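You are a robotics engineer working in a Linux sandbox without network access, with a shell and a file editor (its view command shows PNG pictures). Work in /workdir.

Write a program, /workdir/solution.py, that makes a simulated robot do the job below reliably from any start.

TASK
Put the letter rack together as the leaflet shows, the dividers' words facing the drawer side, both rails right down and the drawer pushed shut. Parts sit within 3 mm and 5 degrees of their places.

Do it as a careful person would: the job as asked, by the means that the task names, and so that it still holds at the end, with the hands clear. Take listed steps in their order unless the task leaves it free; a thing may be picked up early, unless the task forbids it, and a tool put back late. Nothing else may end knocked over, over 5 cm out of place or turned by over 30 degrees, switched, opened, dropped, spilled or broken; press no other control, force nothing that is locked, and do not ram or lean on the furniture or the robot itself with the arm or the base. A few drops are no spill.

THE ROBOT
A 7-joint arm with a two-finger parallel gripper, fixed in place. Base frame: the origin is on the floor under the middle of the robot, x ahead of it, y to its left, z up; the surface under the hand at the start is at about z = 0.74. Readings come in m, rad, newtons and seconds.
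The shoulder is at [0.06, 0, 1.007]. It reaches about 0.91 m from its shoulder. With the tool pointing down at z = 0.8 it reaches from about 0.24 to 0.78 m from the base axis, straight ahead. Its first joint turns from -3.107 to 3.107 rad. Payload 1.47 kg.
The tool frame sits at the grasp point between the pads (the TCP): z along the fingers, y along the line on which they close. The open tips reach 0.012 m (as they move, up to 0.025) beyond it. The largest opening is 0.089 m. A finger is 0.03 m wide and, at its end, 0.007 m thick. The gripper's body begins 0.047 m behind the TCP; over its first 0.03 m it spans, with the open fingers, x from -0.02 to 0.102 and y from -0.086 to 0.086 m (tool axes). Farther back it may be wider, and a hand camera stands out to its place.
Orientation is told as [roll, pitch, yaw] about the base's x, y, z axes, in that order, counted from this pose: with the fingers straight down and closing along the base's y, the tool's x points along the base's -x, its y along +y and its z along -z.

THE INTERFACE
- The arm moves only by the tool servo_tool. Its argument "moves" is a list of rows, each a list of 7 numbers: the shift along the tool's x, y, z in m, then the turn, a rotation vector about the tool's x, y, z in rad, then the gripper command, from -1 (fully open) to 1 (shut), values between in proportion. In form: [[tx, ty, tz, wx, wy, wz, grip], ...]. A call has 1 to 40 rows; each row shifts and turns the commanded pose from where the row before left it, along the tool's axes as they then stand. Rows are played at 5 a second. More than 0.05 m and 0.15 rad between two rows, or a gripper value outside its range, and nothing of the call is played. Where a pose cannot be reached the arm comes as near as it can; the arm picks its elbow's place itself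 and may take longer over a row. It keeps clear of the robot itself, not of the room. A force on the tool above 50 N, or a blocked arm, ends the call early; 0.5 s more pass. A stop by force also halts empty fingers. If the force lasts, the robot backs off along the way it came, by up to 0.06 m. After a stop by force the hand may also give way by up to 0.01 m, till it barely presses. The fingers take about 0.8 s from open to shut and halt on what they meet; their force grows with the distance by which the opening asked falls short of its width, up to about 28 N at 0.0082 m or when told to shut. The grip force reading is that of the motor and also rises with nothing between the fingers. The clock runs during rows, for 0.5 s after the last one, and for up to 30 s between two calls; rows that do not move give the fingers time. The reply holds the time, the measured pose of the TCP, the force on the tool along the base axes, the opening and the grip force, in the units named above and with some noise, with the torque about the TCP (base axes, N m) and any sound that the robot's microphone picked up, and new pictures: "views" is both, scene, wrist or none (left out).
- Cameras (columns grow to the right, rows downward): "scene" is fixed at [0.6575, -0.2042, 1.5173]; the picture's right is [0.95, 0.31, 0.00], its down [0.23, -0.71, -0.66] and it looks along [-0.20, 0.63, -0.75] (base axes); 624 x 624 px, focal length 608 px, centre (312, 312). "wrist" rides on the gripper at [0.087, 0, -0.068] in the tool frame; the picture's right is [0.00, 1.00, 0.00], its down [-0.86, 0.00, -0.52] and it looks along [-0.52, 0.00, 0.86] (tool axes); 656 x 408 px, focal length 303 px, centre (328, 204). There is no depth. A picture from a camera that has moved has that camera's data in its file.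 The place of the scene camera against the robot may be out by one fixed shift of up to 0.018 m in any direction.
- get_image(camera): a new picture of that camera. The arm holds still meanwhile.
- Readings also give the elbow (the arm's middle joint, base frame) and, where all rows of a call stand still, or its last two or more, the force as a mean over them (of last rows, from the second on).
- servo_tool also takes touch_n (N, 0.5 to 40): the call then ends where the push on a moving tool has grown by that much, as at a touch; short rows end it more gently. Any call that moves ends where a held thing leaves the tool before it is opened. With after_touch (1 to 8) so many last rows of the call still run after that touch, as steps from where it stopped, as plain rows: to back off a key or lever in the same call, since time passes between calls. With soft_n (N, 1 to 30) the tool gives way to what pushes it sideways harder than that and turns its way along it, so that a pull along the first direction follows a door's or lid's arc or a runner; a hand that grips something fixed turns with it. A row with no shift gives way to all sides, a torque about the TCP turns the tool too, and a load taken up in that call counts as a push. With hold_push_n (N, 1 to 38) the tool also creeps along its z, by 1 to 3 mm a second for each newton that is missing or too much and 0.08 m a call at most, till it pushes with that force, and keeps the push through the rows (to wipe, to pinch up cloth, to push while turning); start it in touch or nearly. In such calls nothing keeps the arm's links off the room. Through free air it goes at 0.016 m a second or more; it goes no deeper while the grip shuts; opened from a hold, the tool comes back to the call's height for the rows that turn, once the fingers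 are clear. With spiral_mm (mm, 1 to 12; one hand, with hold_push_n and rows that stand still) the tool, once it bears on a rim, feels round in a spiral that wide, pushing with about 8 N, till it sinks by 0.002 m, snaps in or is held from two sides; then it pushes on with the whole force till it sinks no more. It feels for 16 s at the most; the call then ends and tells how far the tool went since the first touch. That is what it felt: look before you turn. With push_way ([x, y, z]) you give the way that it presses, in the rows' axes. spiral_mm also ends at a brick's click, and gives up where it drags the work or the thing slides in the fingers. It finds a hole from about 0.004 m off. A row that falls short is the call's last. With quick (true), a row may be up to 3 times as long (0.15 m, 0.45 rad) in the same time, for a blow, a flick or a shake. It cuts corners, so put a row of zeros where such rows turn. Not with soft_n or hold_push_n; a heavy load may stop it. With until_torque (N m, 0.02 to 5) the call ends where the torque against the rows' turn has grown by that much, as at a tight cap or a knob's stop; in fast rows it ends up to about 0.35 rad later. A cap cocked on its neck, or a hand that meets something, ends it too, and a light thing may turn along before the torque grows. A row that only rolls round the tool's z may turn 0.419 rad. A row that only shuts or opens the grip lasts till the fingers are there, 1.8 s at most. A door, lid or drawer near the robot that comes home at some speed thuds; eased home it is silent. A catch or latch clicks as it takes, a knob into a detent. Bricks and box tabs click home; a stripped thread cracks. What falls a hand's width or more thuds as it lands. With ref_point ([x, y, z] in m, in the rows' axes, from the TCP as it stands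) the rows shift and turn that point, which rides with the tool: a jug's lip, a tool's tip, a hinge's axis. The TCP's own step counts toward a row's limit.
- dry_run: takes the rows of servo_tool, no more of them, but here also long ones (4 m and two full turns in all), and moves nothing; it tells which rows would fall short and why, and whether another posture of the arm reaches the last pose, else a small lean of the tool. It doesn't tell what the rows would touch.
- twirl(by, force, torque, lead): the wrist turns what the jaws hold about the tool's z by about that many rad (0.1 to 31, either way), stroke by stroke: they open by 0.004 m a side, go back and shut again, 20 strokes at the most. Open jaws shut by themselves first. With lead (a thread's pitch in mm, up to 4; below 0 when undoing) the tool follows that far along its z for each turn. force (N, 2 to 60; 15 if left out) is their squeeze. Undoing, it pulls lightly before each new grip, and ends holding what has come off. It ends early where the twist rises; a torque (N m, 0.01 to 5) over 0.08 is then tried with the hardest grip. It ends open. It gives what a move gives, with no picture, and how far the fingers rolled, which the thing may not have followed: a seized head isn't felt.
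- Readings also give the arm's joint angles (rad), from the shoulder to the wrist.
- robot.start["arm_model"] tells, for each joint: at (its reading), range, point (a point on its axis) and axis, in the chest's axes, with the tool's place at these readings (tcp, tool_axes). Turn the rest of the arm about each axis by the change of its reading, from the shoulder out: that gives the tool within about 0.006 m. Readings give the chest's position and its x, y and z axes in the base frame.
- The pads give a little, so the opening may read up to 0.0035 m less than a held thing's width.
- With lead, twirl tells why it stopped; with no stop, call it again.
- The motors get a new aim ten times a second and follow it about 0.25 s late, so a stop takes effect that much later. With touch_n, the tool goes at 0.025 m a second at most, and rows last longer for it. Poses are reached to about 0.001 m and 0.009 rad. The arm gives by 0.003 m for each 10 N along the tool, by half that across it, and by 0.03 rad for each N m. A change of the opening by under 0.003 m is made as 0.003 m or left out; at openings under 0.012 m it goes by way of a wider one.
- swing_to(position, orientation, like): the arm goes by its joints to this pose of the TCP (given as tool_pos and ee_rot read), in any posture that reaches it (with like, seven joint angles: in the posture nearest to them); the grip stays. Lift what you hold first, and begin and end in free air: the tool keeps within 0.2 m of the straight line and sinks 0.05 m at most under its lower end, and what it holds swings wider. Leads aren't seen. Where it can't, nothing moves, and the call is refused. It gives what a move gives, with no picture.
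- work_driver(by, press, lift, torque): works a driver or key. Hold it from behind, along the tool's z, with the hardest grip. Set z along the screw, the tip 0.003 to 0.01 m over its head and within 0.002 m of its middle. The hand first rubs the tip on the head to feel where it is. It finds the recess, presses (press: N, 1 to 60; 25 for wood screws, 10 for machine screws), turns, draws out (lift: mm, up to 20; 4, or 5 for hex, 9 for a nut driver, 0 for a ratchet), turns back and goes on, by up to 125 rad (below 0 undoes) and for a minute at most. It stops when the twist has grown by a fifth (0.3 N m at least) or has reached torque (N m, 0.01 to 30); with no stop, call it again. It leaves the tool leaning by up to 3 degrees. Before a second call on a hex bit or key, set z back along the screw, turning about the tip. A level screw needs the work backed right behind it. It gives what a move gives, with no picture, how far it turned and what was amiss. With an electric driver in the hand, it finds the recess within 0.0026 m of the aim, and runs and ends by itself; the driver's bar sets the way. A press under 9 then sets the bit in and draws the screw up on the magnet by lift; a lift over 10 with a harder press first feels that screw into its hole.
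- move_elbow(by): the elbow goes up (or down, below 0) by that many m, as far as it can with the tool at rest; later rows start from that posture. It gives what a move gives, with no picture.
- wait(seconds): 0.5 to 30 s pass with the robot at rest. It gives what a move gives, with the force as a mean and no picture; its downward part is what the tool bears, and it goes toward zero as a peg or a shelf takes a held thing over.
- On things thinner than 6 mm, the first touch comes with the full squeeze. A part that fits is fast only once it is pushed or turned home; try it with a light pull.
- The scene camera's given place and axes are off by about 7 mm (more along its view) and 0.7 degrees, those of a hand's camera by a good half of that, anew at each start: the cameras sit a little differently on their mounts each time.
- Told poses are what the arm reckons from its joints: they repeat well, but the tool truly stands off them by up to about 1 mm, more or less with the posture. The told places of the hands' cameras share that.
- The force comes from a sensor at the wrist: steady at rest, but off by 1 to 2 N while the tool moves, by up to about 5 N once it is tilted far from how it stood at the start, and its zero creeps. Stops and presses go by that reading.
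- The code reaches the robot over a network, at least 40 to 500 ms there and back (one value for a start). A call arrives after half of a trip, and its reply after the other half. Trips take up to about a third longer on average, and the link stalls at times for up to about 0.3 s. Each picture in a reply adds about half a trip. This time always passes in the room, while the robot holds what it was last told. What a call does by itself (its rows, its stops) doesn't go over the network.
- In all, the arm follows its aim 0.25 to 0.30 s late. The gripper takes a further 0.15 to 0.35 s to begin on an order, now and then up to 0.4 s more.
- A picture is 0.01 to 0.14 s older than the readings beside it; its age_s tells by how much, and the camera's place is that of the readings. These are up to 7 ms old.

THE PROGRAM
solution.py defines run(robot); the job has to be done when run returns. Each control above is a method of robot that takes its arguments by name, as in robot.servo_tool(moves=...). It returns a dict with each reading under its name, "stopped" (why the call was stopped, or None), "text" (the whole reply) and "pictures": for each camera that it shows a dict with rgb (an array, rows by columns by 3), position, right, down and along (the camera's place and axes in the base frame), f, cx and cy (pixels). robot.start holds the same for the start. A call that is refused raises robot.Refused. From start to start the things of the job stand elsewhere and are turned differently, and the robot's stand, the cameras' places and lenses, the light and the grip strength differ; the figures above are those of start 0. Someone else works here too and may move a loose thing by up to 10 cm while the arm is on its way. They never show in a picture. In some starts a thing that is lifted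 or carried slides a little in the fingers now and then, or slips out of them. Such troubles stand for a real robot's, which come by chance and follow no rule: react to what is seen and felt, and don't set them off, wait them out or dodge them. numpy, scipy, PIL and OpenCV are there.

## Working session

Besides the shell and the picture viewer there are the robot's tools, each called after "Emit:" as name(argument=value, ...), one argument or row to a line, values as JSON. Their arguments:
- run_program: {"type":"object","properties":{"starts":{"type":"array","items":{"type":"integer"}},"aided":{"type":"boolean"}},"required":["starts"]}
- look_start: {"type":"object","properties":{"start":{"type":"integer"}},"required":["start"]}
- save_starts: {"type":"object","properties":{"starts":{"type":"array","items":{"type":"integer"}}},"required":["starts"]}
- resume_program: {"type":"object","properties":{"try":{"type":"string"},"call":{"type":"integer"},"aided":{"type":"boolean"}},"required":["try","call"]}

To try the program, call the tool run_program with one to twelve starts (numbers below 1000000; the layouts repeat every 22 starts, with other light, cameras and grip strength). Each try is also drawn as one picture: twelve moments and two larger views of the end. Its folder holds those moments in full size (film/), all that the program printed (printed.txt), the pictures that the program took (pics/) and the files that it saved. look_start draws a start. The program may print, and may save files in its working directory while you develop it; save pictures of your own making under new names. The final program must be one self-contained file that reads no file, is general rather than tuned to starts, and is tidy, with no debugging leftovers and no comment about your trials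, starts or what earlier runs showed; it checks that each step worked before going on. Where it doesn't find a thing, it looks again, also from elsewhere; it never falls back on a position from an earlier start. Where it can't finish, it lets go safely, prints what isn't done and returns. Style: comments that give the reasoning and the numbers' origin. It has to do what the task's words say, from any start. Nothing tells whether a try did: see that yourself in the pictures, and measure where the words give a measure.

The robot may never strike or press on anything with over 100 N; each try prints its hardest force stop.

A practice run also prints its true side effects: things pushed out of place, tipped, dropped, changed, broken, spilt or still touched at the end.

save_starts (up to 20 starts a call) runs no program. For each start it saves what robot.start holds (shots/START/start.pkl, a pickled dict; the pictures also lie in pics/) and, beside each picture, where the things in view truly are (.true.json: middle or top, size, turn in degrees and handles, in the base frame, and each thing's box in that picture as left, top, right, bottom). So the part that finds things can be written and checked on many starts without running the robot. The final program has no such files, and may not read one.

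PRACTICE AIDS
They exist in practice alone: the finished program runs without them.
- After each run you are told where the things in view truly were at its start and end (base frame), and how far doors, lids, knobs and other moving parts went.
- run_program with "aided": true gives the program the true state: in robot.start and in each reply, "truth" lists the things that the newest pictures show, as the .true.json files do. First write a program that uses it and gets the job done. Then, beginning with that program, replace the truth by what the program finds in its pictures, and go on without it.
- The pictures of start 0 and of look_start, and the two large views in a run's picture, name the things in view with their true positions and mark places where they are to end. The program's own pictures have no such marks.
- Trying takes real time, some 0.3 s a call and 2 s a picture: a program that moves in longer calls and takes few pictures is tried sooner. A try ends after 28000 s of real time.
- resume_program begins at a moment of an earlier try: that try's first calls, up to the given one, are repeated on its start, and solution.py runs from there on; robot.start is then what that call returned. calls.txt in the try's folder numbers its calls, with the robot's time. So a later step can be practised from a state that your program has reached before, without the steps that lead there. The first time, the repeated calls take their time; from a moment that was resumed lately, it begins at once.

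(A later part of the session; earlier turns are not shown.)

```bash
cd /workdir && ls -la . src w | head -120 && wc -l src/*.py && cat build.py
```

```text
.:
total 164
drwxr-xr-x  10 agent agent   4096 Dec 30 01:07 .
drwxr-xr-x  22 root  root    4096 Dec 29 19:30 ..
-rw-r--r--   1 agent agent    325 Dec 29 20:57 build.py
drwxr-xr-x   2 agent agent   4096 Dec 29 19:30 pics
drwxr-xr-x 103 agent agent   4096 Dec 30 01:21 runs
drwxr-xr-x  24 agent agent   4096 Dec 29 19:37 shots
-rw-r--r--   1 agent agent 114231 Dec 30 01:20 solution.py
drwxr-xr-x   2 agent agent   4096 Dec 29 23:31 src
drwxr-xr-x   2 agent agent   4096 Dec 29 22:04 src_ctx4
drwxr-xr-x   2 agent agent   4096 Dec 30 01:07 src_ctx8
drwxr-xr-x   3 agent agent   4096 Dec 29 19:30 start0
drwxr-xr-x   2 agent agent   4096 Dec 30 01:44 w

src:
total 136
drwxr-xr-x  2 agent agent  4096 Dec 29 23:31 .
drwxr-xr-x 10 agent agent  4096 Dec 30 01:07 ..
-rw-r--r--  1 agent agent  3385 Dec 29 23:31 a_geom.py
-rw-r--r--  1 agent agent 12061 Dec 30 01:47 b_shapes.py
-rw-r--r--  1 agent agent 23369 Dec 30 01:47 c_vision.py
-rw-r--r--  1 agent agent  6780 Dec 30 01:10 d_arm.py
-rw-r--r--  1 agent agent  5698 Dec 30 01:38 e_kit.py
-rw-r--r--  1 agent agent 21506 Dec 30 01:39 f_bench.py
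-rw-r--r--  1 agent agent  9230 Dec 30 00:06 g_setup.py
-rw-r--r--  1 agent agent 14746 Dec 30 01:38 h_handling.py
-rw-r--r--  1 agent agent 15619 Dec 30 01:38 i_job.py
-rw-r--r--  1 agent agent  2937 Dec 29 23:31 z_dev.py

w:
total 22292
drwxr-xr-x  2 agent agent    4096 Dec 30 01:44 .
drwxr-xr-x 10 agent agent    4096 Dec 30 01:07 ..
-rw-r--r--  1 agent agent  112394 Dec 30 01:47 _all.py
-rw-r--r--  1 agent agent 2988631 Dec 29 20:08 a.png
-rw-r--r--  1 agent agent    1619 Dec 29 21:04 a.txt
-rw-r--r--  1 agent agent   20636 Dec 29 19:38 all.txt
-rw-r--r--  1 agent agent 1716062 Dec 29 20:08 b.png
-rw-r--r--  1 agent agent    1664 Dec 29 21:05 b.txt
-rw-r--r--  1 agent agent 1979781 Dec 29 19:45 c.png
-rw-r--r--  1 agent agent     646 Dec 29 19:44 cal4.pkl
-rw-r--r--  1 agent agent     665 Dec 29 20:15 calls.py
-rw-r--r--  1 agent agent    1286 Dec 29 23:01 ck.py
-rw-r--r--  1 agent agent    1422 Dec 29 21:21 ctx.py
-rw-r--r--  1 agent agent     607 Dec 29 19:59 data.py
-rw-r--r--  1 agent agent    1259 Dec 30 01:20 drill.py
-rw-r--r--  1 agent agent     823 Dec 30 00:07 drill_drop.py
-rw-r--r--  1 agent agent    1259 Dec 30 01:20 drill_two.py
-rw-r--r--  1 agent agent     135 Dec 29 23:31 ed.py
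-rw-r--r--  1 agent agent     762 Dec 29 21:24 exp1.py
-rw-r--r--  1 agent agent    1995 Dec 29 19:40 exp_head.py
-rw-r--r--  1 agent agent     847 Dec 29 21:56 floor.py
-rw-r--r--  1 agent agent    1675 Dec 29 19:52 k1.py
-rw-r--r--  1 agent agent    1224 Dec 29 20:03 lib.py
-rw-r--r--  1 agent agent 3098320 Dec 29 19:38 m0.png
-rw-r--r--  1 agent agent    1213 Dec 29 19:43 m1.py
-rw-r--r--  1 agent agent 3339111 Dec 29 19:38 m12.png
-rw-r--r--  1 agent agent 2295154 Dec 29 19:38 m18.png
-rw-r--r--  1 agent agent     790 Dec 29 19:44 m2.py
-rw-r--r--  1 agent agent    3905 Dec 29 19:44 m3.py
-rw-r--r--  1 agent agent    1376 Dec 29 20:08 m4.py
-rw-r--r--  1 agent agent 3393268 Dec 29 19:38 m6.png
-rw-r--r--  1 agent agent    5635 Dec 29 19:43 meas.py
-rw-r--r--  1 agent agent     655 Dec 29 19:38 mont.py
-rw-r--r--  1 agent agent  678985 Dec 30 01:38 o.png
-rw-r--r--  1 agent agent 2477768 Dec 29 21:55 o1.png
-rw-r--r--  1 agent agent    1217 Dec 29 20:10 o1.txt
-rw-r--r--  1 agent agent  300414 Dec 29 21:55 o2.png
-rw-r--r--  1 agent agent    1210 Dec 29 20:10 o2.txt
-rw-r--r--  1 agent agent    1702 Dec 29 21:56 pulls.py
-rw-r--r--  1 agent agent     356 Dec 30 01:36 q.py
-rw-r--r--  1 agent agent  176559 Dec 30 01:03 reach_all.pkl
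-rw-r--r--  1 agent agent      16 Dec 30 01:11 resume.txt
-rw-r--r--  1 agent agent     459 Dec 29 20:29 showfit.py
-rw-r--r--  1 agent agent    1365 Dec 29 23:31 state.py
-rwxr-xr-x  1 agent agent     683 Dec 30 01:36 sum.sh
-rw-r--r--  1 agent agent    1423 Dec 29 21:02 t1.py
-rw-r--r--  1 agent agent     341 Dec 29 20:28 t10.py
-rw-r--r--  1 agent agent     263 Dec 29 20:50 t11.py
-rw-r--r--  1 agent agent    1063 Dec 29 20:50 t12.py
-rw-r--r--  1 agent agent     753 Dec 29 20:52 t13.py
-rw-r--r--  1 agent agent    1190 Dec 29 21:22 t14.py
-rw-r--r--  1 agent agent    1358 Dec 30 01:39 t15.py
-rw-r--r--  1 agent agent    1346 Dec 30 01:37 t16.py
-rw-r--r--  1 agent agent    1034 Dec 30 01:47 t17.py
-rw-r--r--  1 agent agent    1195 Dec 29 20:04 t2.py
-rw-r--r--  1 agent agent     845 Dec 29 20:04 t3.py
-rw-r--r--  1 agent agent    1084 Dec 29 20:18 t4.py
-rw-r--r--  1 agent agent     526 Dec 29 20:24 t5.py
-rw-r--r--  1 agent agent     537 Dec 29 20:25 t6.py
-rw-r--r--  1 agent agent     417 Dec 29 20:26 t7.py
-rw-r--r--  1 agent agent     919 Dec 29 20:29 t8.py
-rw-r--r--  1 agent agent     645 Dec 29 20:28 t9.py
-rw-r--r--  1 agent agent    1038 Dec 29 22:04 th.py
-rw-r--r--  1 agent agent    1518 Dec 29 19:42 tools.py
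-rw-r--r--  1 agent agent     623 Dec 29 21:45 v.py
-rw-r--r--  1 agent agent      40 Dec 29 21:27 var.txt
   110 src/a_geom.py
   249 src/b_shapes.py
   393 src/c_vision.py
   142 src/d_arm.py
   101 src/e_kit.py
   385 src/f_bench.py
   163 src/g_setup.py
   287 src/h_handling.py
   310 src/i_job.py
    63 src/z_dev.py
  2203 total
import glob,sys
final='final' in sys.argv
pat='[a-y]' if final else '[a-z]'
src=''.join(open(f).read() for f in sorted(glob.glob(f'/workdir/src/{pat}_*.py')))
if final: src=''.join(l for l in src.splitlines(True) if not l.rstrip().endswith('#D'))
open('/workdir/solution.py','w').write(src)
compile(src,'solution.py','exec')
```

```bash
cd /workdir && cat src/a_geom.py src/b_shapes.py
```

```text
from collections import Counter, namedtuple
from functools import cache
from itertools import groupby, islice

import cv2
import numpy as np
from scipy import fft, ndimage
from scipy.spatial import ConvexHull, cKDTree
from scipy.spatial.transform import Rotation

MM = 1e-3
DEG = np.pi / 180
UP = np.array([0, 0, 1.0])
UNITS = np.array([MM, MM, MM, DEG, DEG, DEG])


# ----------------------------------------------------------------------------
# Poses are 4 x 4 matrices, so that they chain from left to right with "@".
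# ----------------------------------------------------------------------------

def pose(axes=np.eye(3), place=(0, 0, 0)):
    T = np.eye(4)
    T[:3, :3], T[:3, 3] = axes, place
    return T


def shift(x=0.0, y=0.0, z=0.0):
    return pose(place=(x, y, z))


def turn(x=0.0, y=0.0, z=0.0):
    return pose(Rotation.from_rotvec([x, y, z]).as_matrix())


def step(six):
    """The pose of a shift (three numbers) and a rotation vector (three more)."""
    return shift(*six[:3]) @ turn(*six[3:6])


def between(A, B):
    """The six numbers that lead from pose A to pose B, along A's axes."""
    D = inverse(A) @ B
    return np.r_[D[:3, 3], Rotation.from_matrix(D[:3, :3]).as_rotvec()]


def blend(A, B, share):
    return A @ step(share * between(A, B))


def inverse(T):
    return pose(T[:3, :3].T, -T[:3, :3].T @ T[:3, 3])


def carry(T, points):
    return np.asarray(points, float) @ T[:3, :3].T + T[:3, 3]


def heading(T):
    return np.arctan2(T[1, 0], T[0, 0])


def tilt(T):
    return np.arctan2(size(T[:2, 2]), T[2, 2])


def levelled(T, z):
    """The upright pose at height z that has the same place and heading."""
    return shift(*T[:2, 3], z) @ turn(z=heading(T))


def flat(points):
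    """Places on the table are complex numbers, x + iy, so that a product turns them."""
    return points[..., 0] + 1j * points[..., 1]


def wrap(angle):
    return (angle + np.pi) % (2 * np.pi) - np.pi


def size(vector):
    return np.linalg.norm(vector, axis=-1)


class Solid:
    """A convex body, kept as the planes round its corners."""

    def __init__(self, corners):
        self.corners = np.array(corners, float) * MM
        planes = np.unique(ConvexHull(self.corners).equations.round(7), axis=0)
        self.normals, self.offsets = planes[:, :3], -planes[:, 3]

    def gap(self, points):
        """How far each point is outside, at least (below 0: inside)."""
        return (points @ self.normals.T - self.offsets).max(-1)

    def hides(self, points, eye, grow):
        """Whether the lines of sight from the points to the eye run through the body."""
        room = self.offsets + grow - points @ self.normals.T
        rate = (eye - points) @ self.normals.T
        at = room / np.where(np.abs(rate) < 1e-12, 1e-12, rate)
        return np.where(rate <= -1e-12, at, 0).max(1) < np.where(rate > -1e-12, at, 1).min(1).clip(max=1)

    def skin(self):
        """Points spread over the surface; on bulky bodies they lie farther apart."""
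        low, high = self.corners.min(0), self.corners.max(0)
        spacing = max(8 * MM, (high - low).min() / 5)
        lines = [np.linspace(a, b, int(np.ceil((b - a) / spacing)) + 1) for a, b in zip(low, high)]
        grid = np.stack(np.meshgrid(*lines), -1).reshape(-1, 3)
        gap = self.gap(grid)
        return np.vstack([grid[(gap < 0.1 * MM) & (gap > -0.7 * spacing)], self.corners])


# ----------------------------------------------------------------------------
# The parts' shapes. Lengths here are in mm, measured by fitting these outlines
# to close pictures. Each origin is under the part's middle, with z up.
# ----------------------------------------------------------------------------

def box(xs, ys, zs):
    return Solid([(x, y, z) for x in xs for y in ys for z in zs])


def loop(corners):
    return list(zip(corners, corners[1:] + corners[:1]))


def oblong(xs, ys, z):
    return loop([(xs[0], ys[0], z), (xs[1], ys[0], z), (xs[1], ys[1], z), (xs[0], ys[1], z)])


def ring(x, y, z, radius):
    return loop([(x + radius * np.cos(a), y + radius * np.sin(a), z)
                 for a in np.arange(36) * 10 * DEG])


def block_edges(xs, ys, zs):
    posts = [((x, y, zs[0]), (x, y, zs[1])) for x in xs for y in ys]
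    return oblong(xs, ys, zs[0]) + oblong(xs, ys, zs[1]) + posts


def mirrored(half):
    return half + [(-x, z) for x, z in half[::-1]]


def plate_edges(corners):
    """Dividers and rails are cut from 6 mm board, which stands in their x-z plane."""
    front, back = ([(x, y, z) for x, z in corners] for y in (-3, 3))
    return loop(front) + loop(back) + list(zip(front, back))


def plate(corners):
    return Solid([(x, y, z) for x, z in corners for y in (-3, 3)])


def along(edges, spacing):
    """Points (m) along edges (mm), with each one's direction and its edge's number."""
    points, ways, numbers = [], [], []
    for number, (a, b) in enumerate(np.array(edges, float)):
        count = max(1, round(size(b - a) / spacing) - 1)
        points += [a + (b - a) * (k + 1) / (count + 1) for k in range(count)]
        ways += [(b - a) / size(b - a)] * count
        numbers += [number] * count
    return np.array(points) * MM, np.array(ways), np.array(numbers)


def edge_cue(edges):
    """Level edges to search for. A direction is kept doubled, as a line has no sense."""
    points, ways, _ = along(edges, 3)
    return "edge", points, (ways[:, 0] + 1j * ways[:, 1]) ** 2


def colour_cue(colour, lines, weight=1.0):
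    """Level lines that should (weight above 0) or should not show a colour."""
    points = along(lines, 3)[0]
    return colour, points, np.full(len(points), weight)


def outline(half, y=0):
    return loop([(x, y, z) for x, z in mirrored(half)])


class Shape:
    def __init__(self, edges, solids, cues=(), span=2 * np.pi, paint=None, halo=(), spacing=1.5):
        self.points, self.ways, self.numbers = along(edges, spacing)
        self.solids = solids
        self.cues = cues                      # what to search for while it stands upright
        self.span = span                      # the turn after which it looks the same
        # Dots that have a colour from whichever side they are seen, and dots round a board that have not.
        self.paint = {colour: along(lines, 9)[0] for colour, lines in (paint or {}).items()}
        self.halo = along(halo, 14)[0] if halo else None
        self.skin = np.vstack([solid.skin() for solid in solids])
        self.bounds = box(*np.column_stack([self.skin.min(0), self.skin.max(0)]) / MM)

    def say(self, index):
        """Weights for some edge points. Those of one edge err alike, so together they count as two at most."""
        numbers = self.numbers[index]
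        return 2 / (2 + np.bincount(numbers, minlength=1)[numbers])

    def gap(self, points, limit):
        """The least distance of the points from the shape, if that is under limit."""
        points = points[self.bounds.gap(points) < limit]
        return min(solid.gap(points).min(initial=limit) for solid in self.solids)

    def apart(self, other, place, limit):
        """The same for another shape that has a pose in this one's frame."""
        return other.gap(carry(inverse(place), self.skin), self.gap(carry(place, other.skin), limit))


BASE_X, BASE_Y, BASE_TOP = 120, 65, 42        # the drawer side is at -y
SLOT_X, SLOT_YS, TAB = -35, (45, 15, -15, -45), 12
RECESS_X, RECESS_Y, RECESS_R, RECESS_DEPTH = 85.6, 20, 25.6, 7
MOUTH_XS, MOUTH_ZS = (59.9, 111.5), (7.5, 30.5)
RAIL_XS, RAIL_TOP = (-105, 35), 40            # where the dividers' notches line up
DRAWER_FACE, DRAWER_BACK = -31, 49            # the drawer's box, from its front plate on
CUP_R, CUP_TOP = 24, 75
TRAY_X, TRAY_Y, TRAY_TOP, TRAY_FLOOR = 100, 120, 13.5, 6
TRAY_BLOCK = 18                               # the top of the block that holds the dividers

# The leaflet's steps 2 to 5 go from the tallest divider, at the back, to the lowest.
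DIVIDER_TOPS = {"blue": 134, "green": 114, "yellow": 94, "red": 74}


def base_shape():
    top = oblong((-BASE_X, BASE_X), (-BASE_Y, BASE_Y), BASE_TOP)
    marks = ring(RECESS_X, RECESS_Y, BASE_TOP, RECESS_R)
    for y in SLOT_YS:
        marks += oblong((SLOT_X - 40.5, SLOT_X + 40.5), (y - 3.35, y + 3.35), BASE_TOP)
    mouth = loop([(MOUTH_XS[i], -BASE_Y, MOUTH_ZS[k]) for i, k in ((0, 0), (1, 0), (1, 1), (0, 1))])
    extent = (-BASE_X, BASE_X), (-BASE_Y, BASE_Y), (0, BASE_TOP)
    return Shape(block_edges(*extent) + marks + mouth, [box(*extent)],
                 [edge_cue(top + marks)], spacing=2.5)


def divider_shape(colour, top):
    crown = [(46, top - 12), (42.5, top - 3.5), (34, top)]
    notch = [(74.8, 40), (73.6, 38), (73.6, 26), (66.4, 26), (66.4, 38), (65.2, 40)]
    ear = [(82, TAB), (82, 40), *notch, (46, 40)]
    solids = [plate(mirrored([(46, TAB)] + crown)), box((-40, 40), (-3, 3), (0, TAB)),
              box((-82, 82), (-3, 3), (TAB, 26)), box((-66.4, 66.4), (-3, 3), (26, 40)),
              box((73.6, 82), (-3, 3), (26, 40)), box((-82, -73.6), (-3, 3), (26, 40))]
    cues = [colour_cue(colour, [((-x, 0, z), (x, 0, z))])
            for x, z in ((40, top - 2), (44, (top + 40) / 2), (80, 22))]
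    cues += [colour_cue(colour, [((-40, y, top), (40, y, top)) for y in (-8, 8)], -0.5),
             colour_cue(colour, [((x, 0, top - 14), (1.3 * x, 0, top - 14)) for x in (-49, 49)], -2)]
    inside = [(37, 3), (37, 15), (80, 15), (80, 23), (62, 23), (62, 37), (43, 37), (43, top - 10), (34, top - 3)]
    return Shape(plate_edges(mirrored([(40, 0), (40, TAB)] + ear + crown)), solids, cues, np.pi,
                 {colour: outline(inside)}, outline([(46, -6), (88, 6), (88, 46), (52, 46), (52, top + 6)]))


def rail_shape():
    half = []
    for x in (15, 45):
        half += [(x - 5.1, 0), (x - 3.6, 2), (x - 3.6, 14.4), (x + 3.6, 14.4), (x + 3.6, 2), (x + 5.1, 0)]
    crown = [(68, RAIL_TOP - 8), (60, RAIL_TOP)]
    teeth = (-68, -48.6), (-41.4, -18.6), (-11.4, 11.4), (18.6, 41.4), (48.6, 68)
    solids = [plate(mirrored([(68, 14.4)] + crown))] + [box(xs, (-3, 3), (0, 14.4)) for xs in teeth]
    cues = [colour_cue("brown", [((-x, 0, z), (x, 0, z))]) for x, z in ((60, 37), (66, 27), (66, 17))]
    cues += [colour_cue("brown", [((-60, y, RAIL_TOP), (60, y, RAIL_TOP)) for y in (-8, 8)], -0.5),
             colour_cue("brown", [((x, 0, 28), (1.2 * x, 0, 28)) for x in (-71, 71)], -2)]
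    inside = [(9, 3), (22, 3), (38, 3), (51, 3), (66, 3), (66, 17), (66, 31), (59, 37)]
    return Shape(plate_edges(mirrored(half + [(68, 0)] + crown)), solids, cues, np.pi,
                 {"brown": outline(inside)}, outline([(74, -6), (74, RAIL_TOP + 6)]))


def drawer_shape():
    ys = DRAWER_FACE, DRAWER_BACK
    front = (-29, 29), (DRAWER_FACE - 5, DRAWER_FACE), (0, 26)
    inside = (-22, 22), (DRAWER_FACE + 3, DRAWER_BACK - 4.7), (3.7, 22)
    edges = block_edges((-25, 25), ys, (0, 22)) + block_edges(*front) + block_edges(*inside)
    solids = [box(*front), box((-25, -22), ys, (0, 22)), box((22, 25), ys, (0, 22)),
              box((-25, 25), (inside[1][1], ys[1]), (0, 22)), box((-25, 25), (ys[0], inside[1][0]), (0, 22)),
              box((-25, 25), ys, (0, 3.7)), box((-7, 7), (-49, front[1][0]), (6, 20))]
    cues = [edge_cue(oblong((-23.5, 23.5), (ys[0], ys[1] - 2), 22)), edge_cue(oblong(*front[:2], 26)),
            colour_cue("brown", [((-28, DRAWER_FACE - 3, 22), (28, DRAWER_FACE - 3, 22))]),
            colour_cue("yellow", [((-3, -44, 14), (3, -44, 14))], 4)]
    paint = {"brown": outline([(27, 2), (27, 24)], DRAWER_FACE - 4), "yellow": [((-1, -46, 13), (1, -46, 13))],
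             "edge": oblong((-24, 24), (ys[0], ys[1] - 1), 22)}
    return Shape(edges, solids, cues, paint=paint, halo=outline([(35, -6), (35, 32)], DRAWER_FACE - 3))


def cup_shape():
    rim, foot = ring(0, 0, CUP_TOP, CUP_R), ring(0, 0, 0, CUP_R)
    inner = ring(0, 0, CUP_TOP, CUP_R - 3)
    cues = [edge_cue(rim + inner), colour_cue("white", oblong((-10, 10), (-10, 10), 25))]
    flanks = [(a, b) for (a, _), (b, _) in zip(foot, rim)]

    def lengthwise(*ys):
        return [((0, y, 0), (0, y, CUP_TOP)) for y in ys]

    paint = {"white": lengthwise(-20, -7, 7, 20),
             "edge": lengthwise(-CUP_R, CUP_R) + rim[::2] + foot[:9:2] + foot[-9::2]}
    return Shape(rim + inner + foot + flanks, [Solid([a for a, _ in rim[::2] + foot[::2]])], cues, 0,
                 paint, lengthwise(-CUP_R - 5, CUP_R + 5))


def tray_shape():
    xs, ys = np.array([-TRAY_X, TRAY_X]), np.array([-TRAY_Y, TRAY_Y])
    wall = np.array([5.5, -5.5])
    edges = block_edges(xs, ys, (0, TRAY_TOP)) + block_edges(xs + wall, ys + wall, (TRAY_FLOOR, TRAY_TOP))
    solids = [box(xs, ys, (0, TRAY_FLOOR))]
    solids += [box(pair, ys, (0, TRAY_TOP)) for pair in zip(xs, xs + wall)]
    solids += [box(xs, pair, (0, TRAY_TOP)) for pair in zip(ys, ys + wall)]
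    cues = [edge_cue(oblong(xs + 0.7 * wall, ys + 0.7 * wall, 10)),
            colour_cue("pale", oblong(xs + 3 * wall, ys + 3 * wall, TRAY_FLOOR), 0.3),
            colour_cue("pale", oblong(xs - wall, ys - wall, TRAY_FLOOR), -0.3)]
    return Shape(edges, solids, cues, np.pi, spacing=5)


@cache
def hand_shape(opening_mm):
    """The gripper in the tool frame. The fingers swing, so the tips draw back as they open."""
    gap = opening_mm / 2
    tip = tip_length(opening_mm * MM) / MM
    # The wrist's housing stands 76 + 45 mm off the tool's axis, to any side.
    wrist = [(x, y, z) for (x, y, _), _ in ring(0, 0, 0, 121)[::3] for z in (-290, -200)]
    solids = [Solid(wrist), box((-45, 45), (-50, 50), (-200, -130)),
              box((-30, 30), (-50, 50), (-130, -45)),            # body
              box((-53, -28), (-17, 17), (-120, -70)),           # plug
              box((30, 115), (-45, 45), (-100, -55))]            # camera and its bracket
    for side in (-1, 1):
        def slab(*corners):
            return Solid([(x, side * y, z) for x in (-15, 15) for y, z in corners])
        solids += [slab((gap, tip), (gap + 6.5, tip), (gap, tip - 16), (gap + 6.5, tip - 16)),
                   slab((gap, tip - 16), (gap + 14, tip - 16), (gap, tip - 48), (gap + 16, tip - 48)),
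                   slab((gap, tip - 48), (gap + 16, tip - 48), (gap + 45, tip - 70), (gap + 45, -75), (gap, -75))]
    return Shape([], solids)


def tip_length(opening):
    """How far the tips reach beyond the TCP: 12 to 25 mm, on links 55 mm long."""
    return np.sqrt(0.055 ** 2 - (opening / 2 - 0.009) ** 2) - 0.030


class Thing:
    """A part or tray. Its pose is in the base frame, or in the tool's while it is held."""

    def __init__(self, name, shape):
        self.name, self.shape = name, shape
        self.riders = {}                      # the parts that are in it, with their poses on it
        self.at = None                        # None while it has to be looked for ...
        self.last = None                      # ... round this point
        self.held = False

    @property
    def at(self):
        return self._at

    @at.setter
    def at(self, T):
        self._at = T
        for part, seat in self.riders.items():
            part.at = None if T is None else T @ seat

    def place(self, tool):
        return tool @ self.at if self.held else self.at

    def like(self, other):
        """Of the poses in which it looks the same, the one turned most like other."""
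        span = self.shape.span or 1e-6
        return self.at @ turn(z=span * round(wrap(heading(other) - heading(self.at)) / span))
```

```bash
cd /workdir && cat src/c_vision.py
```

```text
# ----------------------------------------------------------------------------
# Seeing: a coarse search over the table, then a fit of the shapes' edges.
# ----------------------------------------------------------------------------

# Colours as limits on log(R/G), log(B/G) and log(G), all relative to the table's wood,
# which takes out the light and the camera's cast. A row (a, b, g, c) asks that
# a log(R/G) + b log(B/G) + g log(G) > c; each limit lies midway to the nearest other colour.
COLOURS = {"blue": [(0, 1, 0, 0.45), (-1, 0, 0, 0.2), (0, 0, -1, -0.35)],
           "green": [(-1, 0, 0, 0.22), (-1, -1, 0, 0.2)],
           "yellow": [(0, -1, 0, 0.27), (-1, 0, 0, -0.25)],
           "red": [(1, 0, 0, 0.32)],
           "brown": [(2, 2, 0, 0.09), (1, 0, 0, -0.15), (-1, 0, 0, -0.35), (0, 0, -0.5, -0.05)],
           "white": [(0, 1, 0, 0.13), (-1, 0, 0, 0.05), (0, 0, 1, 0.1)],
           "pale": [(-2, 0, 0, 0.07), (1, 0, 0, -0.35), (0, -1, 0, -0.22)],
           "wood": [(1, 0, 0, -0.15), (-1, 0, 0, -0.17), (0, 1, 0, -0.25), (-1, -1, 0, -0.12), (0, 0, 1, -1.0)]}

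GAMMA = 2.2                                   # light against a picture's grey values
CELL = 3 * MM                                 # the search's grid

# How far a pose may be from what is expected: along x, y, z, then about x, y, z.
ROUGH = np.array([10 * MM] * 3 + [1 * DEG, 1 * DEG, 5 * DEG])                  # before calibrating
STANDING = np.array([10 * MM, 10 * MM, 0.5 * MM, 0.15 * DEG, 0.15 * DEG, 5 * DEG])
UPRIGHT = np.array([10 * MM, 10 * MM, 1 * MM, 1.5 * DEG, 0.3 * DEG, 5 * DEG])      # a plate with play
ANYHOW = np.array([10 * MM] * 3 + [10 * DEG] * 3)
AGAIN = np.array([2 * MM, 2 * MM, 0.5 * MM, 0.15 * DEG, 0.15 * DEG, 0.5 * DEG])    # from another posture
SEATED = np.array([3 * MM, 3 * MM, 3 * MM, 2 * DEG, 2 * DEG, 2 * DEG])
HELD = np.array([1 * MM, 0.5 * MM, 0.2 * MM, 0.5 * DEG, 0.15 * DEG, 0.5 * DEG])  # the pads close along y
SLID = np.array([2 * MM, 0.5 * MM, 3 * MM, 0.5 * DEG, 2 * DEG, 0.5 * DEG])
FIXED = np.full(6, 1e-7)
MOUNT = np.array([4 * MM] * 3 + [0.5 * DEG] * 3 + [0.006])    # the camera on the hand; focal length
TRUST = 10.0                                  # per px squared: an edge is found to 0.2 or 0.3 px
JITTER = np.array([0.3 * MM] * 3 + [0.06 * DEG] * 3)          # a told pose against the true one


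class View:
    """A picture of the wrist camera, with the hand's pose and opening at that time."""

    def __init__(self, picture, tool, opening):
        self.raw = picture["rgb"].astype(np.float32)
        self.focal = picture["f"]
        self.centre = np.array([picture["cx"], picture["cy"]]) - 0.5     # as an array index
        self.tool = tool
        self.hand = hand_shape(round(opening / MM)).solids[-6:]
        self.jitter = np.zeros(6)
        self.light = self.rgb = None

    def balance(self, wood):
        """Scale the colours so that the table's wood is 1. A lens blurs light, not grey
        values, so edges are sought in the light; else bright things would seem larger."""
        self.light = cv2.GaussianBlur(((self.raw + 1) / np.float32(wood)) ** GAMMA, (0, 0), 0.6)
        self.rgb = self.light ** (1 / GAMMA)
        return self

    def tints(self):
        logs = np.log(cv2.GaussianBlur(self.rgb, (0, 0), 0.7))
        return np.dstack([logs[..., 0] - logs[..., 1], logs[..., 2] - logs[..., 1], logs[..., 1]])

    def colour(self, name):
        """From 0 to 1: how surely each pixel has this colour, or lies on an "edge"."""
        if name == "edge":
            steep = np.hypot(*np.gradient(self.tints()[..., 2]))
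            return np.clip(cv2.dilate(steep, np.ones((3, 3))) / 0.08 - 0.3, 0, 1)
        limits = np.float32(COLOURS[name])
        return np.clip((self.tints() @ limits[:, :3].T - limits[:, 3]).min(-1) / 0.1 + 0.5, 0, 1)

    def contains(self, pixels, border=4):
        return ((pixels > border) & (pixels < np.array(self.raw.shape[1::-1]) - 1 - border)).all(-1)


def sample(image, pixels, how=cv2.INTER_LINEAR):
    """The image's values at an array of pixel places, which has two or three axes."""
    grid = np.float32(pixels if pixels.ndim == 3 else pixels[:, None])
    values = cv2.remap(image, grid[..., 0], grid[..., 1], how, borderMode=cv2.BORDER_REPLICATE)
    return values if pixels.ndim == 3 else values[:, 0]


def nearest_edges(image, pixels, normals, window):
    """Along each normal: the distance (px) to the likeliest colour step, and its contrast."""
    reach = np.arange(-window - 1.5, window + 1.6, 0.5)
    line = pixels[:, None] + reach[:, None] * normals[:, None]
    beside = (normals[:, ::-1] * [-1, 1])[:, None]
    profile = sum(sample(image, line + k * beside, cv2.INTER_CUBIC) for k in (-1, 0, 1)) / 3
    slope, reach = size(profile[:, 2:] - profile[:, :-2]), reach[1:-1]
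    peaks = (slope[:, 1:-1] >= slope[:, 2:]) & (slope[:, 1:-1] > slope[:, :-2])
    brightness = np.maximum(profile[:, 2:-2].mean(-1), 0.03)
    contrast = peaks * slope[:, 1:-1] / (GAMMA * brightness ** (1 - 1 / GAMMA))     # in grey values
    merit = np.sqrt(contrast) * np.exp(-0.5 * (reach[1:-1] / window) ** 2)
    rows, best = np.arange(len(pixels)), merit.argmax(1) + 1
    left, top, right = (slope[rows, best + k] for k in (-1, 0, 1))
    offset = reach[best] + 0.25 * (left - right) / np.minimum(left - 2 * top + right, -1e-6)
    return offset, contrast[rows, best - 1]


class Eyes:
    def __init__(self, picture, tool):
        # The camera's place is always reckoned from the tool's: its own told place wanders
        # against that by a millimetre or two, which would move what the hand holds.
        axes = np.column_stack([picture["right"], picture["down"], picture["along"]])
        self.lens = inverse(tool) @ pose(Rotation.from_matrix(axes).as_matrix(), picture["position"])
        self.mount = np.zeros(7)              # the error of that, see MOUNT
        self.things = []                      # all that may hide something

    def camera(self, view):
        return view.tool @ self.lens @ step(self.mount[:6] + view.jitter)

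    def project(self, view, points):
        """Pixel places of points in the base frame, and the points in the camera's frame."""
        local = carry(inverse(self.camera(view)), points)
        focal = view.focal * (1 + self.mount[6])
        return focal * local[..., :2] / np.maximum(local[..., 2:], 1 * MM) + view.centre, local

    def in_sight(self, view, points, things):
        """Which points are in the picture and behind neither the fingers nor the things."""
        seen = view.contains(self.project(view, points)[0])
        eye = self.camera(view)[:3, 3]
        # A thing shrinks a little so as not to hide its own edges; the fingers grow,
        # so that their edges are not taken for a part's.
        bodies = [(view.tool, view.hand, 1.5 * MM)]
        bodies += [(t.place(view.tool), t.shape.solids, -0.15 * MM) for t in things if t.at is not None]
        for place, solids, grow in bodies:
            back = inverse(place)
            local, local_eye = carry(back, points), carry(back, eye)
            for solid in solids:
                seen[seen] = ~solid.hides(local[seen], local_eye, grow)
        return seen

    def plan_view(self, views, cue, grid):
        """A cue's strength over a level grid of points, as the views' mean."""
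        total, count = 0, 0
        for view in views:
            pixels = self.project(view, grid)[0]
            coarse = grid[::4, ::4]
            seen = self.in_sight(view, coarse.reshape(-1, 3), []).reshape(coarse.shape[:2])
            seen = np.kron(seen, np.ones((4, 4), np.float32))[:grid.shape[0], :grid.shape[1]]
            if cue == "edge":
                plan = sample(view.rgb, pixels)
                gx, gy = (cv2.Sobel(plan, -1, *order) / 8 for order in ((0, 1), (1, 0)))
                across = ((gx + 1j * gy) ** 2).sum(-1)
                # Clear edges count alike, whatever their contrast; wood grain stays under 0.04.
                strength = -across / (np.abs(across) + 0.06 ** 2)
            else:
                # Where another divider is in the way, the picture says nothing either way.
                own = view.colour(cue)
                other = sum(view.colour(name) for name in DIVIDER_TOPS if name != cue)
                strength = sample(np.clip(2 * own + other * (cue in DIVIDER_TOPS), 0, 2) - 1, pixels)
            total, count = total + strength * seen, count + seen
        mean = ndimage.gaussian_filter(total / np.maximum(count, 1), 1.2)
        return mean[::2, ::2].astype(np.complex64)

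    def search(self, shape, views, middle, reach, count):
        """The likeliest poses of an upright shape with its foot at middle's height."""
        extent = max(size(points[:, :2]).max() for _, points, _ in shape.cues)
        cells = fft.next_fast_len(int(2 * (reach + extent) / CELL))
        line = (np.arange(2 * cells) - cells) * CELL / 2
        level = np.stack(np.meshgrid(line, line, [0.0], indexing="ij"), -1)[:, :, 0] + middle
        spectra = [fft.fft2(self.plan_view(views, cue, level + [0, 0, points[0, 2]]))
                   for cue, points, _ in shape.cues]
        yaws = np.arange(0, shape.span + 1e-6, CELL / extent)
        best, best_yaw = np.full((cells, cells), -np.inf), np.zeros((cells, cells))
        for yaw in yaws:
            product = 0
            for spectrum, (cue, points, weights) in zip(spectra, shape.cues):
                index = np.round(carry(turn(z=yaw), points)[:, :2] / CELL).astype(int)
                pattern = np.zeros((cells, cells), np.complex64)
                np.add.at(pattern, tuple(index.T), weights * (np.exp(2j * yaw) if cue == "edge" else 1))
                product = product + spectrum * fft.fft2(pattern).conj()
            score = fft.ifft2(product).real
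            best_yaw[score > best] = yaw
            best = np.maximum(best, score)
        level = level[::2, ::2]
        peaks = (best == ndimage.maximum_filter(best, 7)) & (size(level - middle) < reach)
        order = np.argsort(-best[peaks])[:count]
        best /= sum(np.abs(weights).sum() for _, _, weights in shape.cues)
        return [(shift(*level[peaks][k]) @ turn(z=best_yaw[peaks][k]), best[peaks][k]) for k in order]

    def evidence(self, view, colour):
        """For each pixel: 1 if it has the colour and no known part accounts for that, 0 if
        it tells nothing, as a finger or a known thing may be in the way, else -1."""
        image = 2 * view.colour(colour) - 1
        bodies = [(view.tool, view.hand, True)]
        bodies += [(t.place(view.tool), t.shape.solids, next(iter(t.shape.paint), None) == colour)
                   for t in self.things if t.at is not None and "tray" not in t.name]
        covered = np.zeros((2, *image.shape), np.uint8)
        for place, solids, blind in bodies:
            for solid in solids:
                pixels, local = self.project(view, carry(place, solid.corners))
                if local[:, 2].min() > 10 * MM:
                    cv2.fillConvexPoly(covered[int(blind)], cv2.convexHull(np.int32(pixels.round())), 1)
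        hidden, blind = (cv2.dilate(layer, np.ones((3, 3))) for layer in covered)
        return np.pad((np.maximum(image, hidden - 1.0) * (1 - blind))[8:-8, 8:-8], 8).astype(np.float32)

    def hunt(self, shape, views, masks, grid, count):
        """The likeliest poses of a part that lies anyhow among the grid's points. Many
        random poses are tried, and the best climb on until their dots show their colour.
        The masks tell which pixels of each view may count for a pose."""
        random = np.random.default_rng(0)
        main = next(iter(shape.paint))
        middle = shape.paint[main].mean(0)
        sharp = [{colour: np.minimum(self.evidence(view, colour), mask) for colour in shape.paint}
                 for view, mask in zip(views, masks)]

        def dots(axes, places, own):
            return (own - middle) @ axes.transpose(0, 2, 1) + places[:, None]

        def score(axes, places, blur):
            total = -(grid[..., 2].min() - dots(axes, places, shape.paint[main])[..., 2].min(1)).clip(0) / (20 * MM)
            for view, images in zip(views, sharp):
                if shape.span == 0:
                    # A round thing turns its x to each camera, so that its outline is at its sides.
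                    side = np.cross(axes[..., 2], self.camera(view)[:3, 3] - places)
                    side /= size(side)[:, None]
                    axes = np.stack([np.cross(side, axes[..., 2]), side, axes[..., 2]], -1)

                def shown(colour, own):
                    image = cv2.GaussianBlur(images[colour], (0, 0), blur)
                    return sample(image, self.project(view, dots(axes, places, own))[0])

                # Without the halo any pose would do that lies within the coloured patch.
                total += (np.mean([shown(*entry).mean(1) for entry in shape.paint.items()], 0)
                          - 0.6 * shown(main, shape.halo).clip(0).mean(1)) / len(views)
            return total

        votes = [sample(images[main], self.project(view, grid)[0]) for view, images in zip(views, sharp)]
        odds = (np.mean(votes, 0).ravel() - 0.2).clip(0) ** 3
        if odds.sum() == 0:
            return []
        places = random.choice(grid.reshape(-1, 3), 30000, p=odds / odds.sum(dtype=float))
        axes = Rotation.random(len(places), random).as_matrix()
        scores = score(axes, places, 3)
        for spread, climbers in zip(np.geomspace(1, 0.05, 24), np.geomspace(400, 60, 24).astype(int)):
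            best = np.argsort(-scores)[:climbers].repeat(16)
            steps = random.normal(size=(len(best), 6)) * spread * (np.arange(len(best)) % 16 > 0)[:, None]
            axes = Rotation.from_rotvec(12 * DEG * steps[:, 3:]).as_matrix() @ axes[best]
            places = places[best] + 8 * MM * steps[:, :3]
            scores = score(axes, places, 1 + 2 * spread)
            best = scores.reshape(-1, 16).argmax(1) + 16 * np.arange(climbers)
            axes, places, scores = axes[best], places[best], scores[best]
        points = dots(axes, places, shape.points)
        kept = []
        for k in np.argsort(-scores):
            if all(cKDTree(points[other]).query(points[k])[0].max() > 6 * MM for other in kept):
                kept.append(k)
        # Colour hardly tells a rail's top from its foot, nor a cup's: the edges have to.
        return [(pose(axes[k], places[k]) @ turn(y=flip) @ shift(*-middle), scores[k])
                for k in kept[:count] for flip in (0, np.pi)]

    def match(self, view, thing, others, window):
        """The thing's edge points that the view shows: their numbers, their normals in the
        picture, and the distances and contrasts of the colour steps found there."""
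        shape, place = thing.shape, thing.place(view.tool)
        points = carry(place, shape.points)
        seen = self.in_sight(view, points, others)
        if shape.span == 0:
            # A round thing's upright lines show only where the line of sight grazes it.
            sight = (carry(inverse(place), self.camera(view)[:3, 3]) - shape.points)[:, :2]
            facing = (sight * shape.points[:, :2]).sum(1) / size(sight) / size(shape.points[:, :2])
            seen &= (shape.ways[:, 2] == 0) | (np.abs(facing) < np.sin(5 * DEG))
        index = np.flatnonzero(seen)
        if len(index) == 0:
            return index, np.zeros((0, 2)), np.zeros(0), np.zeros(0)
        pixels = self.project(view, points[index])[0]
        ways = self.project(view, carry(place, shape.points + shape.ways * 0.1 * MM)[index])[0] - pixels
        ways /= size(ways)[:, None] + 1e-12
        normals = ways[:, ::-1] * [-1, 1]
        # Edges less than 3 px apart blur into one another and would pull each other.
        a, b = cKDTree(pixels).query_pairs(4.0, output_type="ndarray").T
        apart = np.abs(((pixels[a] - pixels[b]) * normals[a]).sum(1))
        clash = (apart > 0.7) & (apart < 3) & (np.abs((ways[a] * ways[b]).sum(1)) > 0.8)
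        keep = np.ones(len(index), bool)
        keep[a[clash]] = keep[b[clash]] = False
        if not keep.any():
            return index[keep], normals[keep], np.zeros(0), np.zeros(0)
        return (index[keep], normals[keep]) + nearest_edges(view.light, pixels[keep], normals[keep], window)

    def fit(self, loose, views, windows=(5, 3, 2, 1.5), calibrate=False):
        """Move things so that their edges lie on the pictures'. loose maps each thing to
        its leeway. With calibrate the camera's mount is found as well. Gives, for each
        thing, the share of its visible edge points that then lie on a clear edge."""
        things = list(loose)
        others = things + [t for t in self.things if t not in loose]
        bodies = [(k, thing, body, seat) for k, thing in enumerate(things)
                  for body, seat in [(thing, np.eye(4)), *thing.riders.items()]]
        starts = [t.at for t in things]
        mount_at = 6 * len(things)
        # With one view the told pose's error cannot be told from the things' poses.
        leeway = np.concatenate([*loose.values(), MOUNT if calibrate else np.full(7, 1e-7),
                                 *[JITTER if len(views) > 1 else FIXED] * len(views)])
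        expected = np.r_[np.zeros(mount_at), self.mount * (not calibrate), np.zeros(6 * len(views))]
        state = np.r_[np.zeros(mount_at), self.mount, np.zeros(6 * len(views))]

        def adopt():
            for k, thing in enumerate(things):
                thing.at = starts[k] @ step(state[6 * k:])
            self.mount = state[mount_at:mount_at + 7].copy()
            for k, view in enumerate(views):
                view.jitter = state[mount_at + 7 + 6 * k:][:6].copy()

        adopt()
        for window in windows:
            slopes, misses, weights = [np.zeros((0, len(state)))], [np.zeros(0)], [np.zeros(0)]
            for v, view in enumerate(views):
                for k, thing, body, seat in bodies:
                    index, normals, miss, contrast = self.match(view, body, others, window)
                    own, place = carry(seat, body.shape.points[index]), thing.place(view.tool)
                    pixels, local = self.project(view, carry(place, own))
                    # How many pixels the point moves along its normal for each m in camera axes.
                    outward = ((pixels - view.centre) * normals).sum(1)
                    rate = np.column_stack([view.focal * normals, -outward]) / local[:, 2:]
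                    own_rate = rate @ self.camera(view)[:3, :3].T @ place[:3, :3]
                    by_camera = -np.hstack([rate, np.cross(local, rate)])
                    slope = np.zeros((len(index), len(state)))
                    slope[:, 6 * k:6 * k + 6] = np.hstack([own_rate, np.cross(own, own_rate)])
                    slope[:, mount_at:mount_at + 7] = np.column_stack([by_camera, outward])
                    slope[:, mount_at + 7 + 6 * v:][:, :6] = by_camera * (not thing.held)
                    slopes.append(slope * leeway)
                    misses.append(miss)
                    weights.append(np.clip((contrast - 0.03) / 0.12, 0, 1) * body.shape.say(index))
            slopes, misses, weights = map(np.concatenate, (slopes, misses, weights))
            change = np.zeros(len(state))
            for scale in (window / 2, window / 3, window / 4, window / 5, window / 5):
                # Cauchy weights, narrowing, so that shadows and grain lose their say.
                trust = TRUST * weights / (1 + ((misses - slopes @ change) / scale) ** 2) ** 2
                change = np.linalg.solve((slopes.T * trust) @ slopes + np.eye(len(state)),
                                         slopes.T @ (trust * misses) + (expected - state) / leeway)
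            state = state + change * leeway
            adopt()
        shares = [self.agreement(thing, views, others) for thing in things]
        for view in views:
            view.jitter = np.zeros(6)
        return shares

    def agreement(self, thing, views, others):
        """The share of a thing's visible edge points that lie on a clear edge."""
        good, count = 0, 10
        for view in views:
            for body in (thing, *thing.riders):
                index, _, miss, contrast = self.match(view, body, others, 1.5)
                # From close by, the shapes' own errors of up to 0.8 mm count for more than the edges'.
                depth = self.project(view, carry(body.place(view.tool), body.shape.points[index]))[1][:, 2]
                near = np.abs(miss) < np.clip(0.8 * MM * view.focal / depth, 0.7, 1.6)
                good, count = good + (near & (contrast > 0.05)).sum(), count + len(index)
        return good / count


PITCH = 5 * MM                                # the grid of the table's map


class Floor:
    """A map of the table's top, less the leaflet and whatever else lies there."""

    def __init__(self, eyes, views, middle):
        self.eyes = eyes
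        line = np.arange(-0.65, 0.65, PITCH)
        self.points = np.stack(np.meshgrid(line, line, [0.0], indexing="ij"), -1)[:, :, 0] + middle
        votes = np.zeros(self.points.shape[:2])
        for view in views:
            seen = eyes.in_sight(view, self.points.reshape(-1, 3), eyes.things).reshape(votes.shape)
            votes += seen * (sample(view.colour("wood"), eyes.project(view, self.points)[0]) - 0.5)
        under = self.under([(t.at, t.shape) for t in eyes.things if t.at is not None])
        # Things hide a strip round their feet, and shadows leave small gaps.
        self.top = ndimage.binary_closing((votes > 0) | ndimage.binary_dilation(under, iterations=4), iterations=3)

    def under(self, bodies):
        """The cells that lie under the bodies, which are poses with shapes."""
        cells = np.zeros(self.points.shape[:2], np.uint8)
        for place, shape in bodies:
            corners = (carry(place, shape.bounds.corners) - self.points[0, 0])[:, 1::-1] / PITCH
            cv2.fillConvexPoly(cells, cv2.convexHull(np.int32(corners.round())), 1)
        return cells > 0

    def room(self, bodies):
        """A function that tells how far places are from the bodies and from the top's edges."""
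        free = self.top & ~self.under(bodies)
        distance = PITCH * (ndimage.distance_transform_edt(free) - ndimage.distance_transform_edt(~free))

        def at(places):
            cells = (places - flat(self.points[0, 0])) / PITCH
            return ndimage.map_coordinates(distance, [cells.real, cells.imag], order=1, mode="nearest")
        return at

    def mask(self, view):
        """The pixels that have the top behind them; the room's floor is as brown as a rail."""
        corner = inverse(self.eyes.camera(view)) @ shift(*self.points[0, 0])
        lens = np.array([[view.focal, 0, view.centre[0]], [0, view.focal, view.centre[1]], [0, 0, 1]])
        return cv2.warpPerspective(np.float32(self.top), lens @ corner[:3, [1, 0, 3]] * [PITCH, PITCH, 1],
                                   view.raw.shape[1::-1])

    def space(self, middle, reach):
        """Points over the top round middle, up to the height of a divider on its end."""
        near = self.points[self.top & (size((self.points - middle)[..., :2]) < reach)]
        return near[::1 + len(near) // 10000, None] + np.arange(1, 160, 6)[:, None] * MM * UP
```

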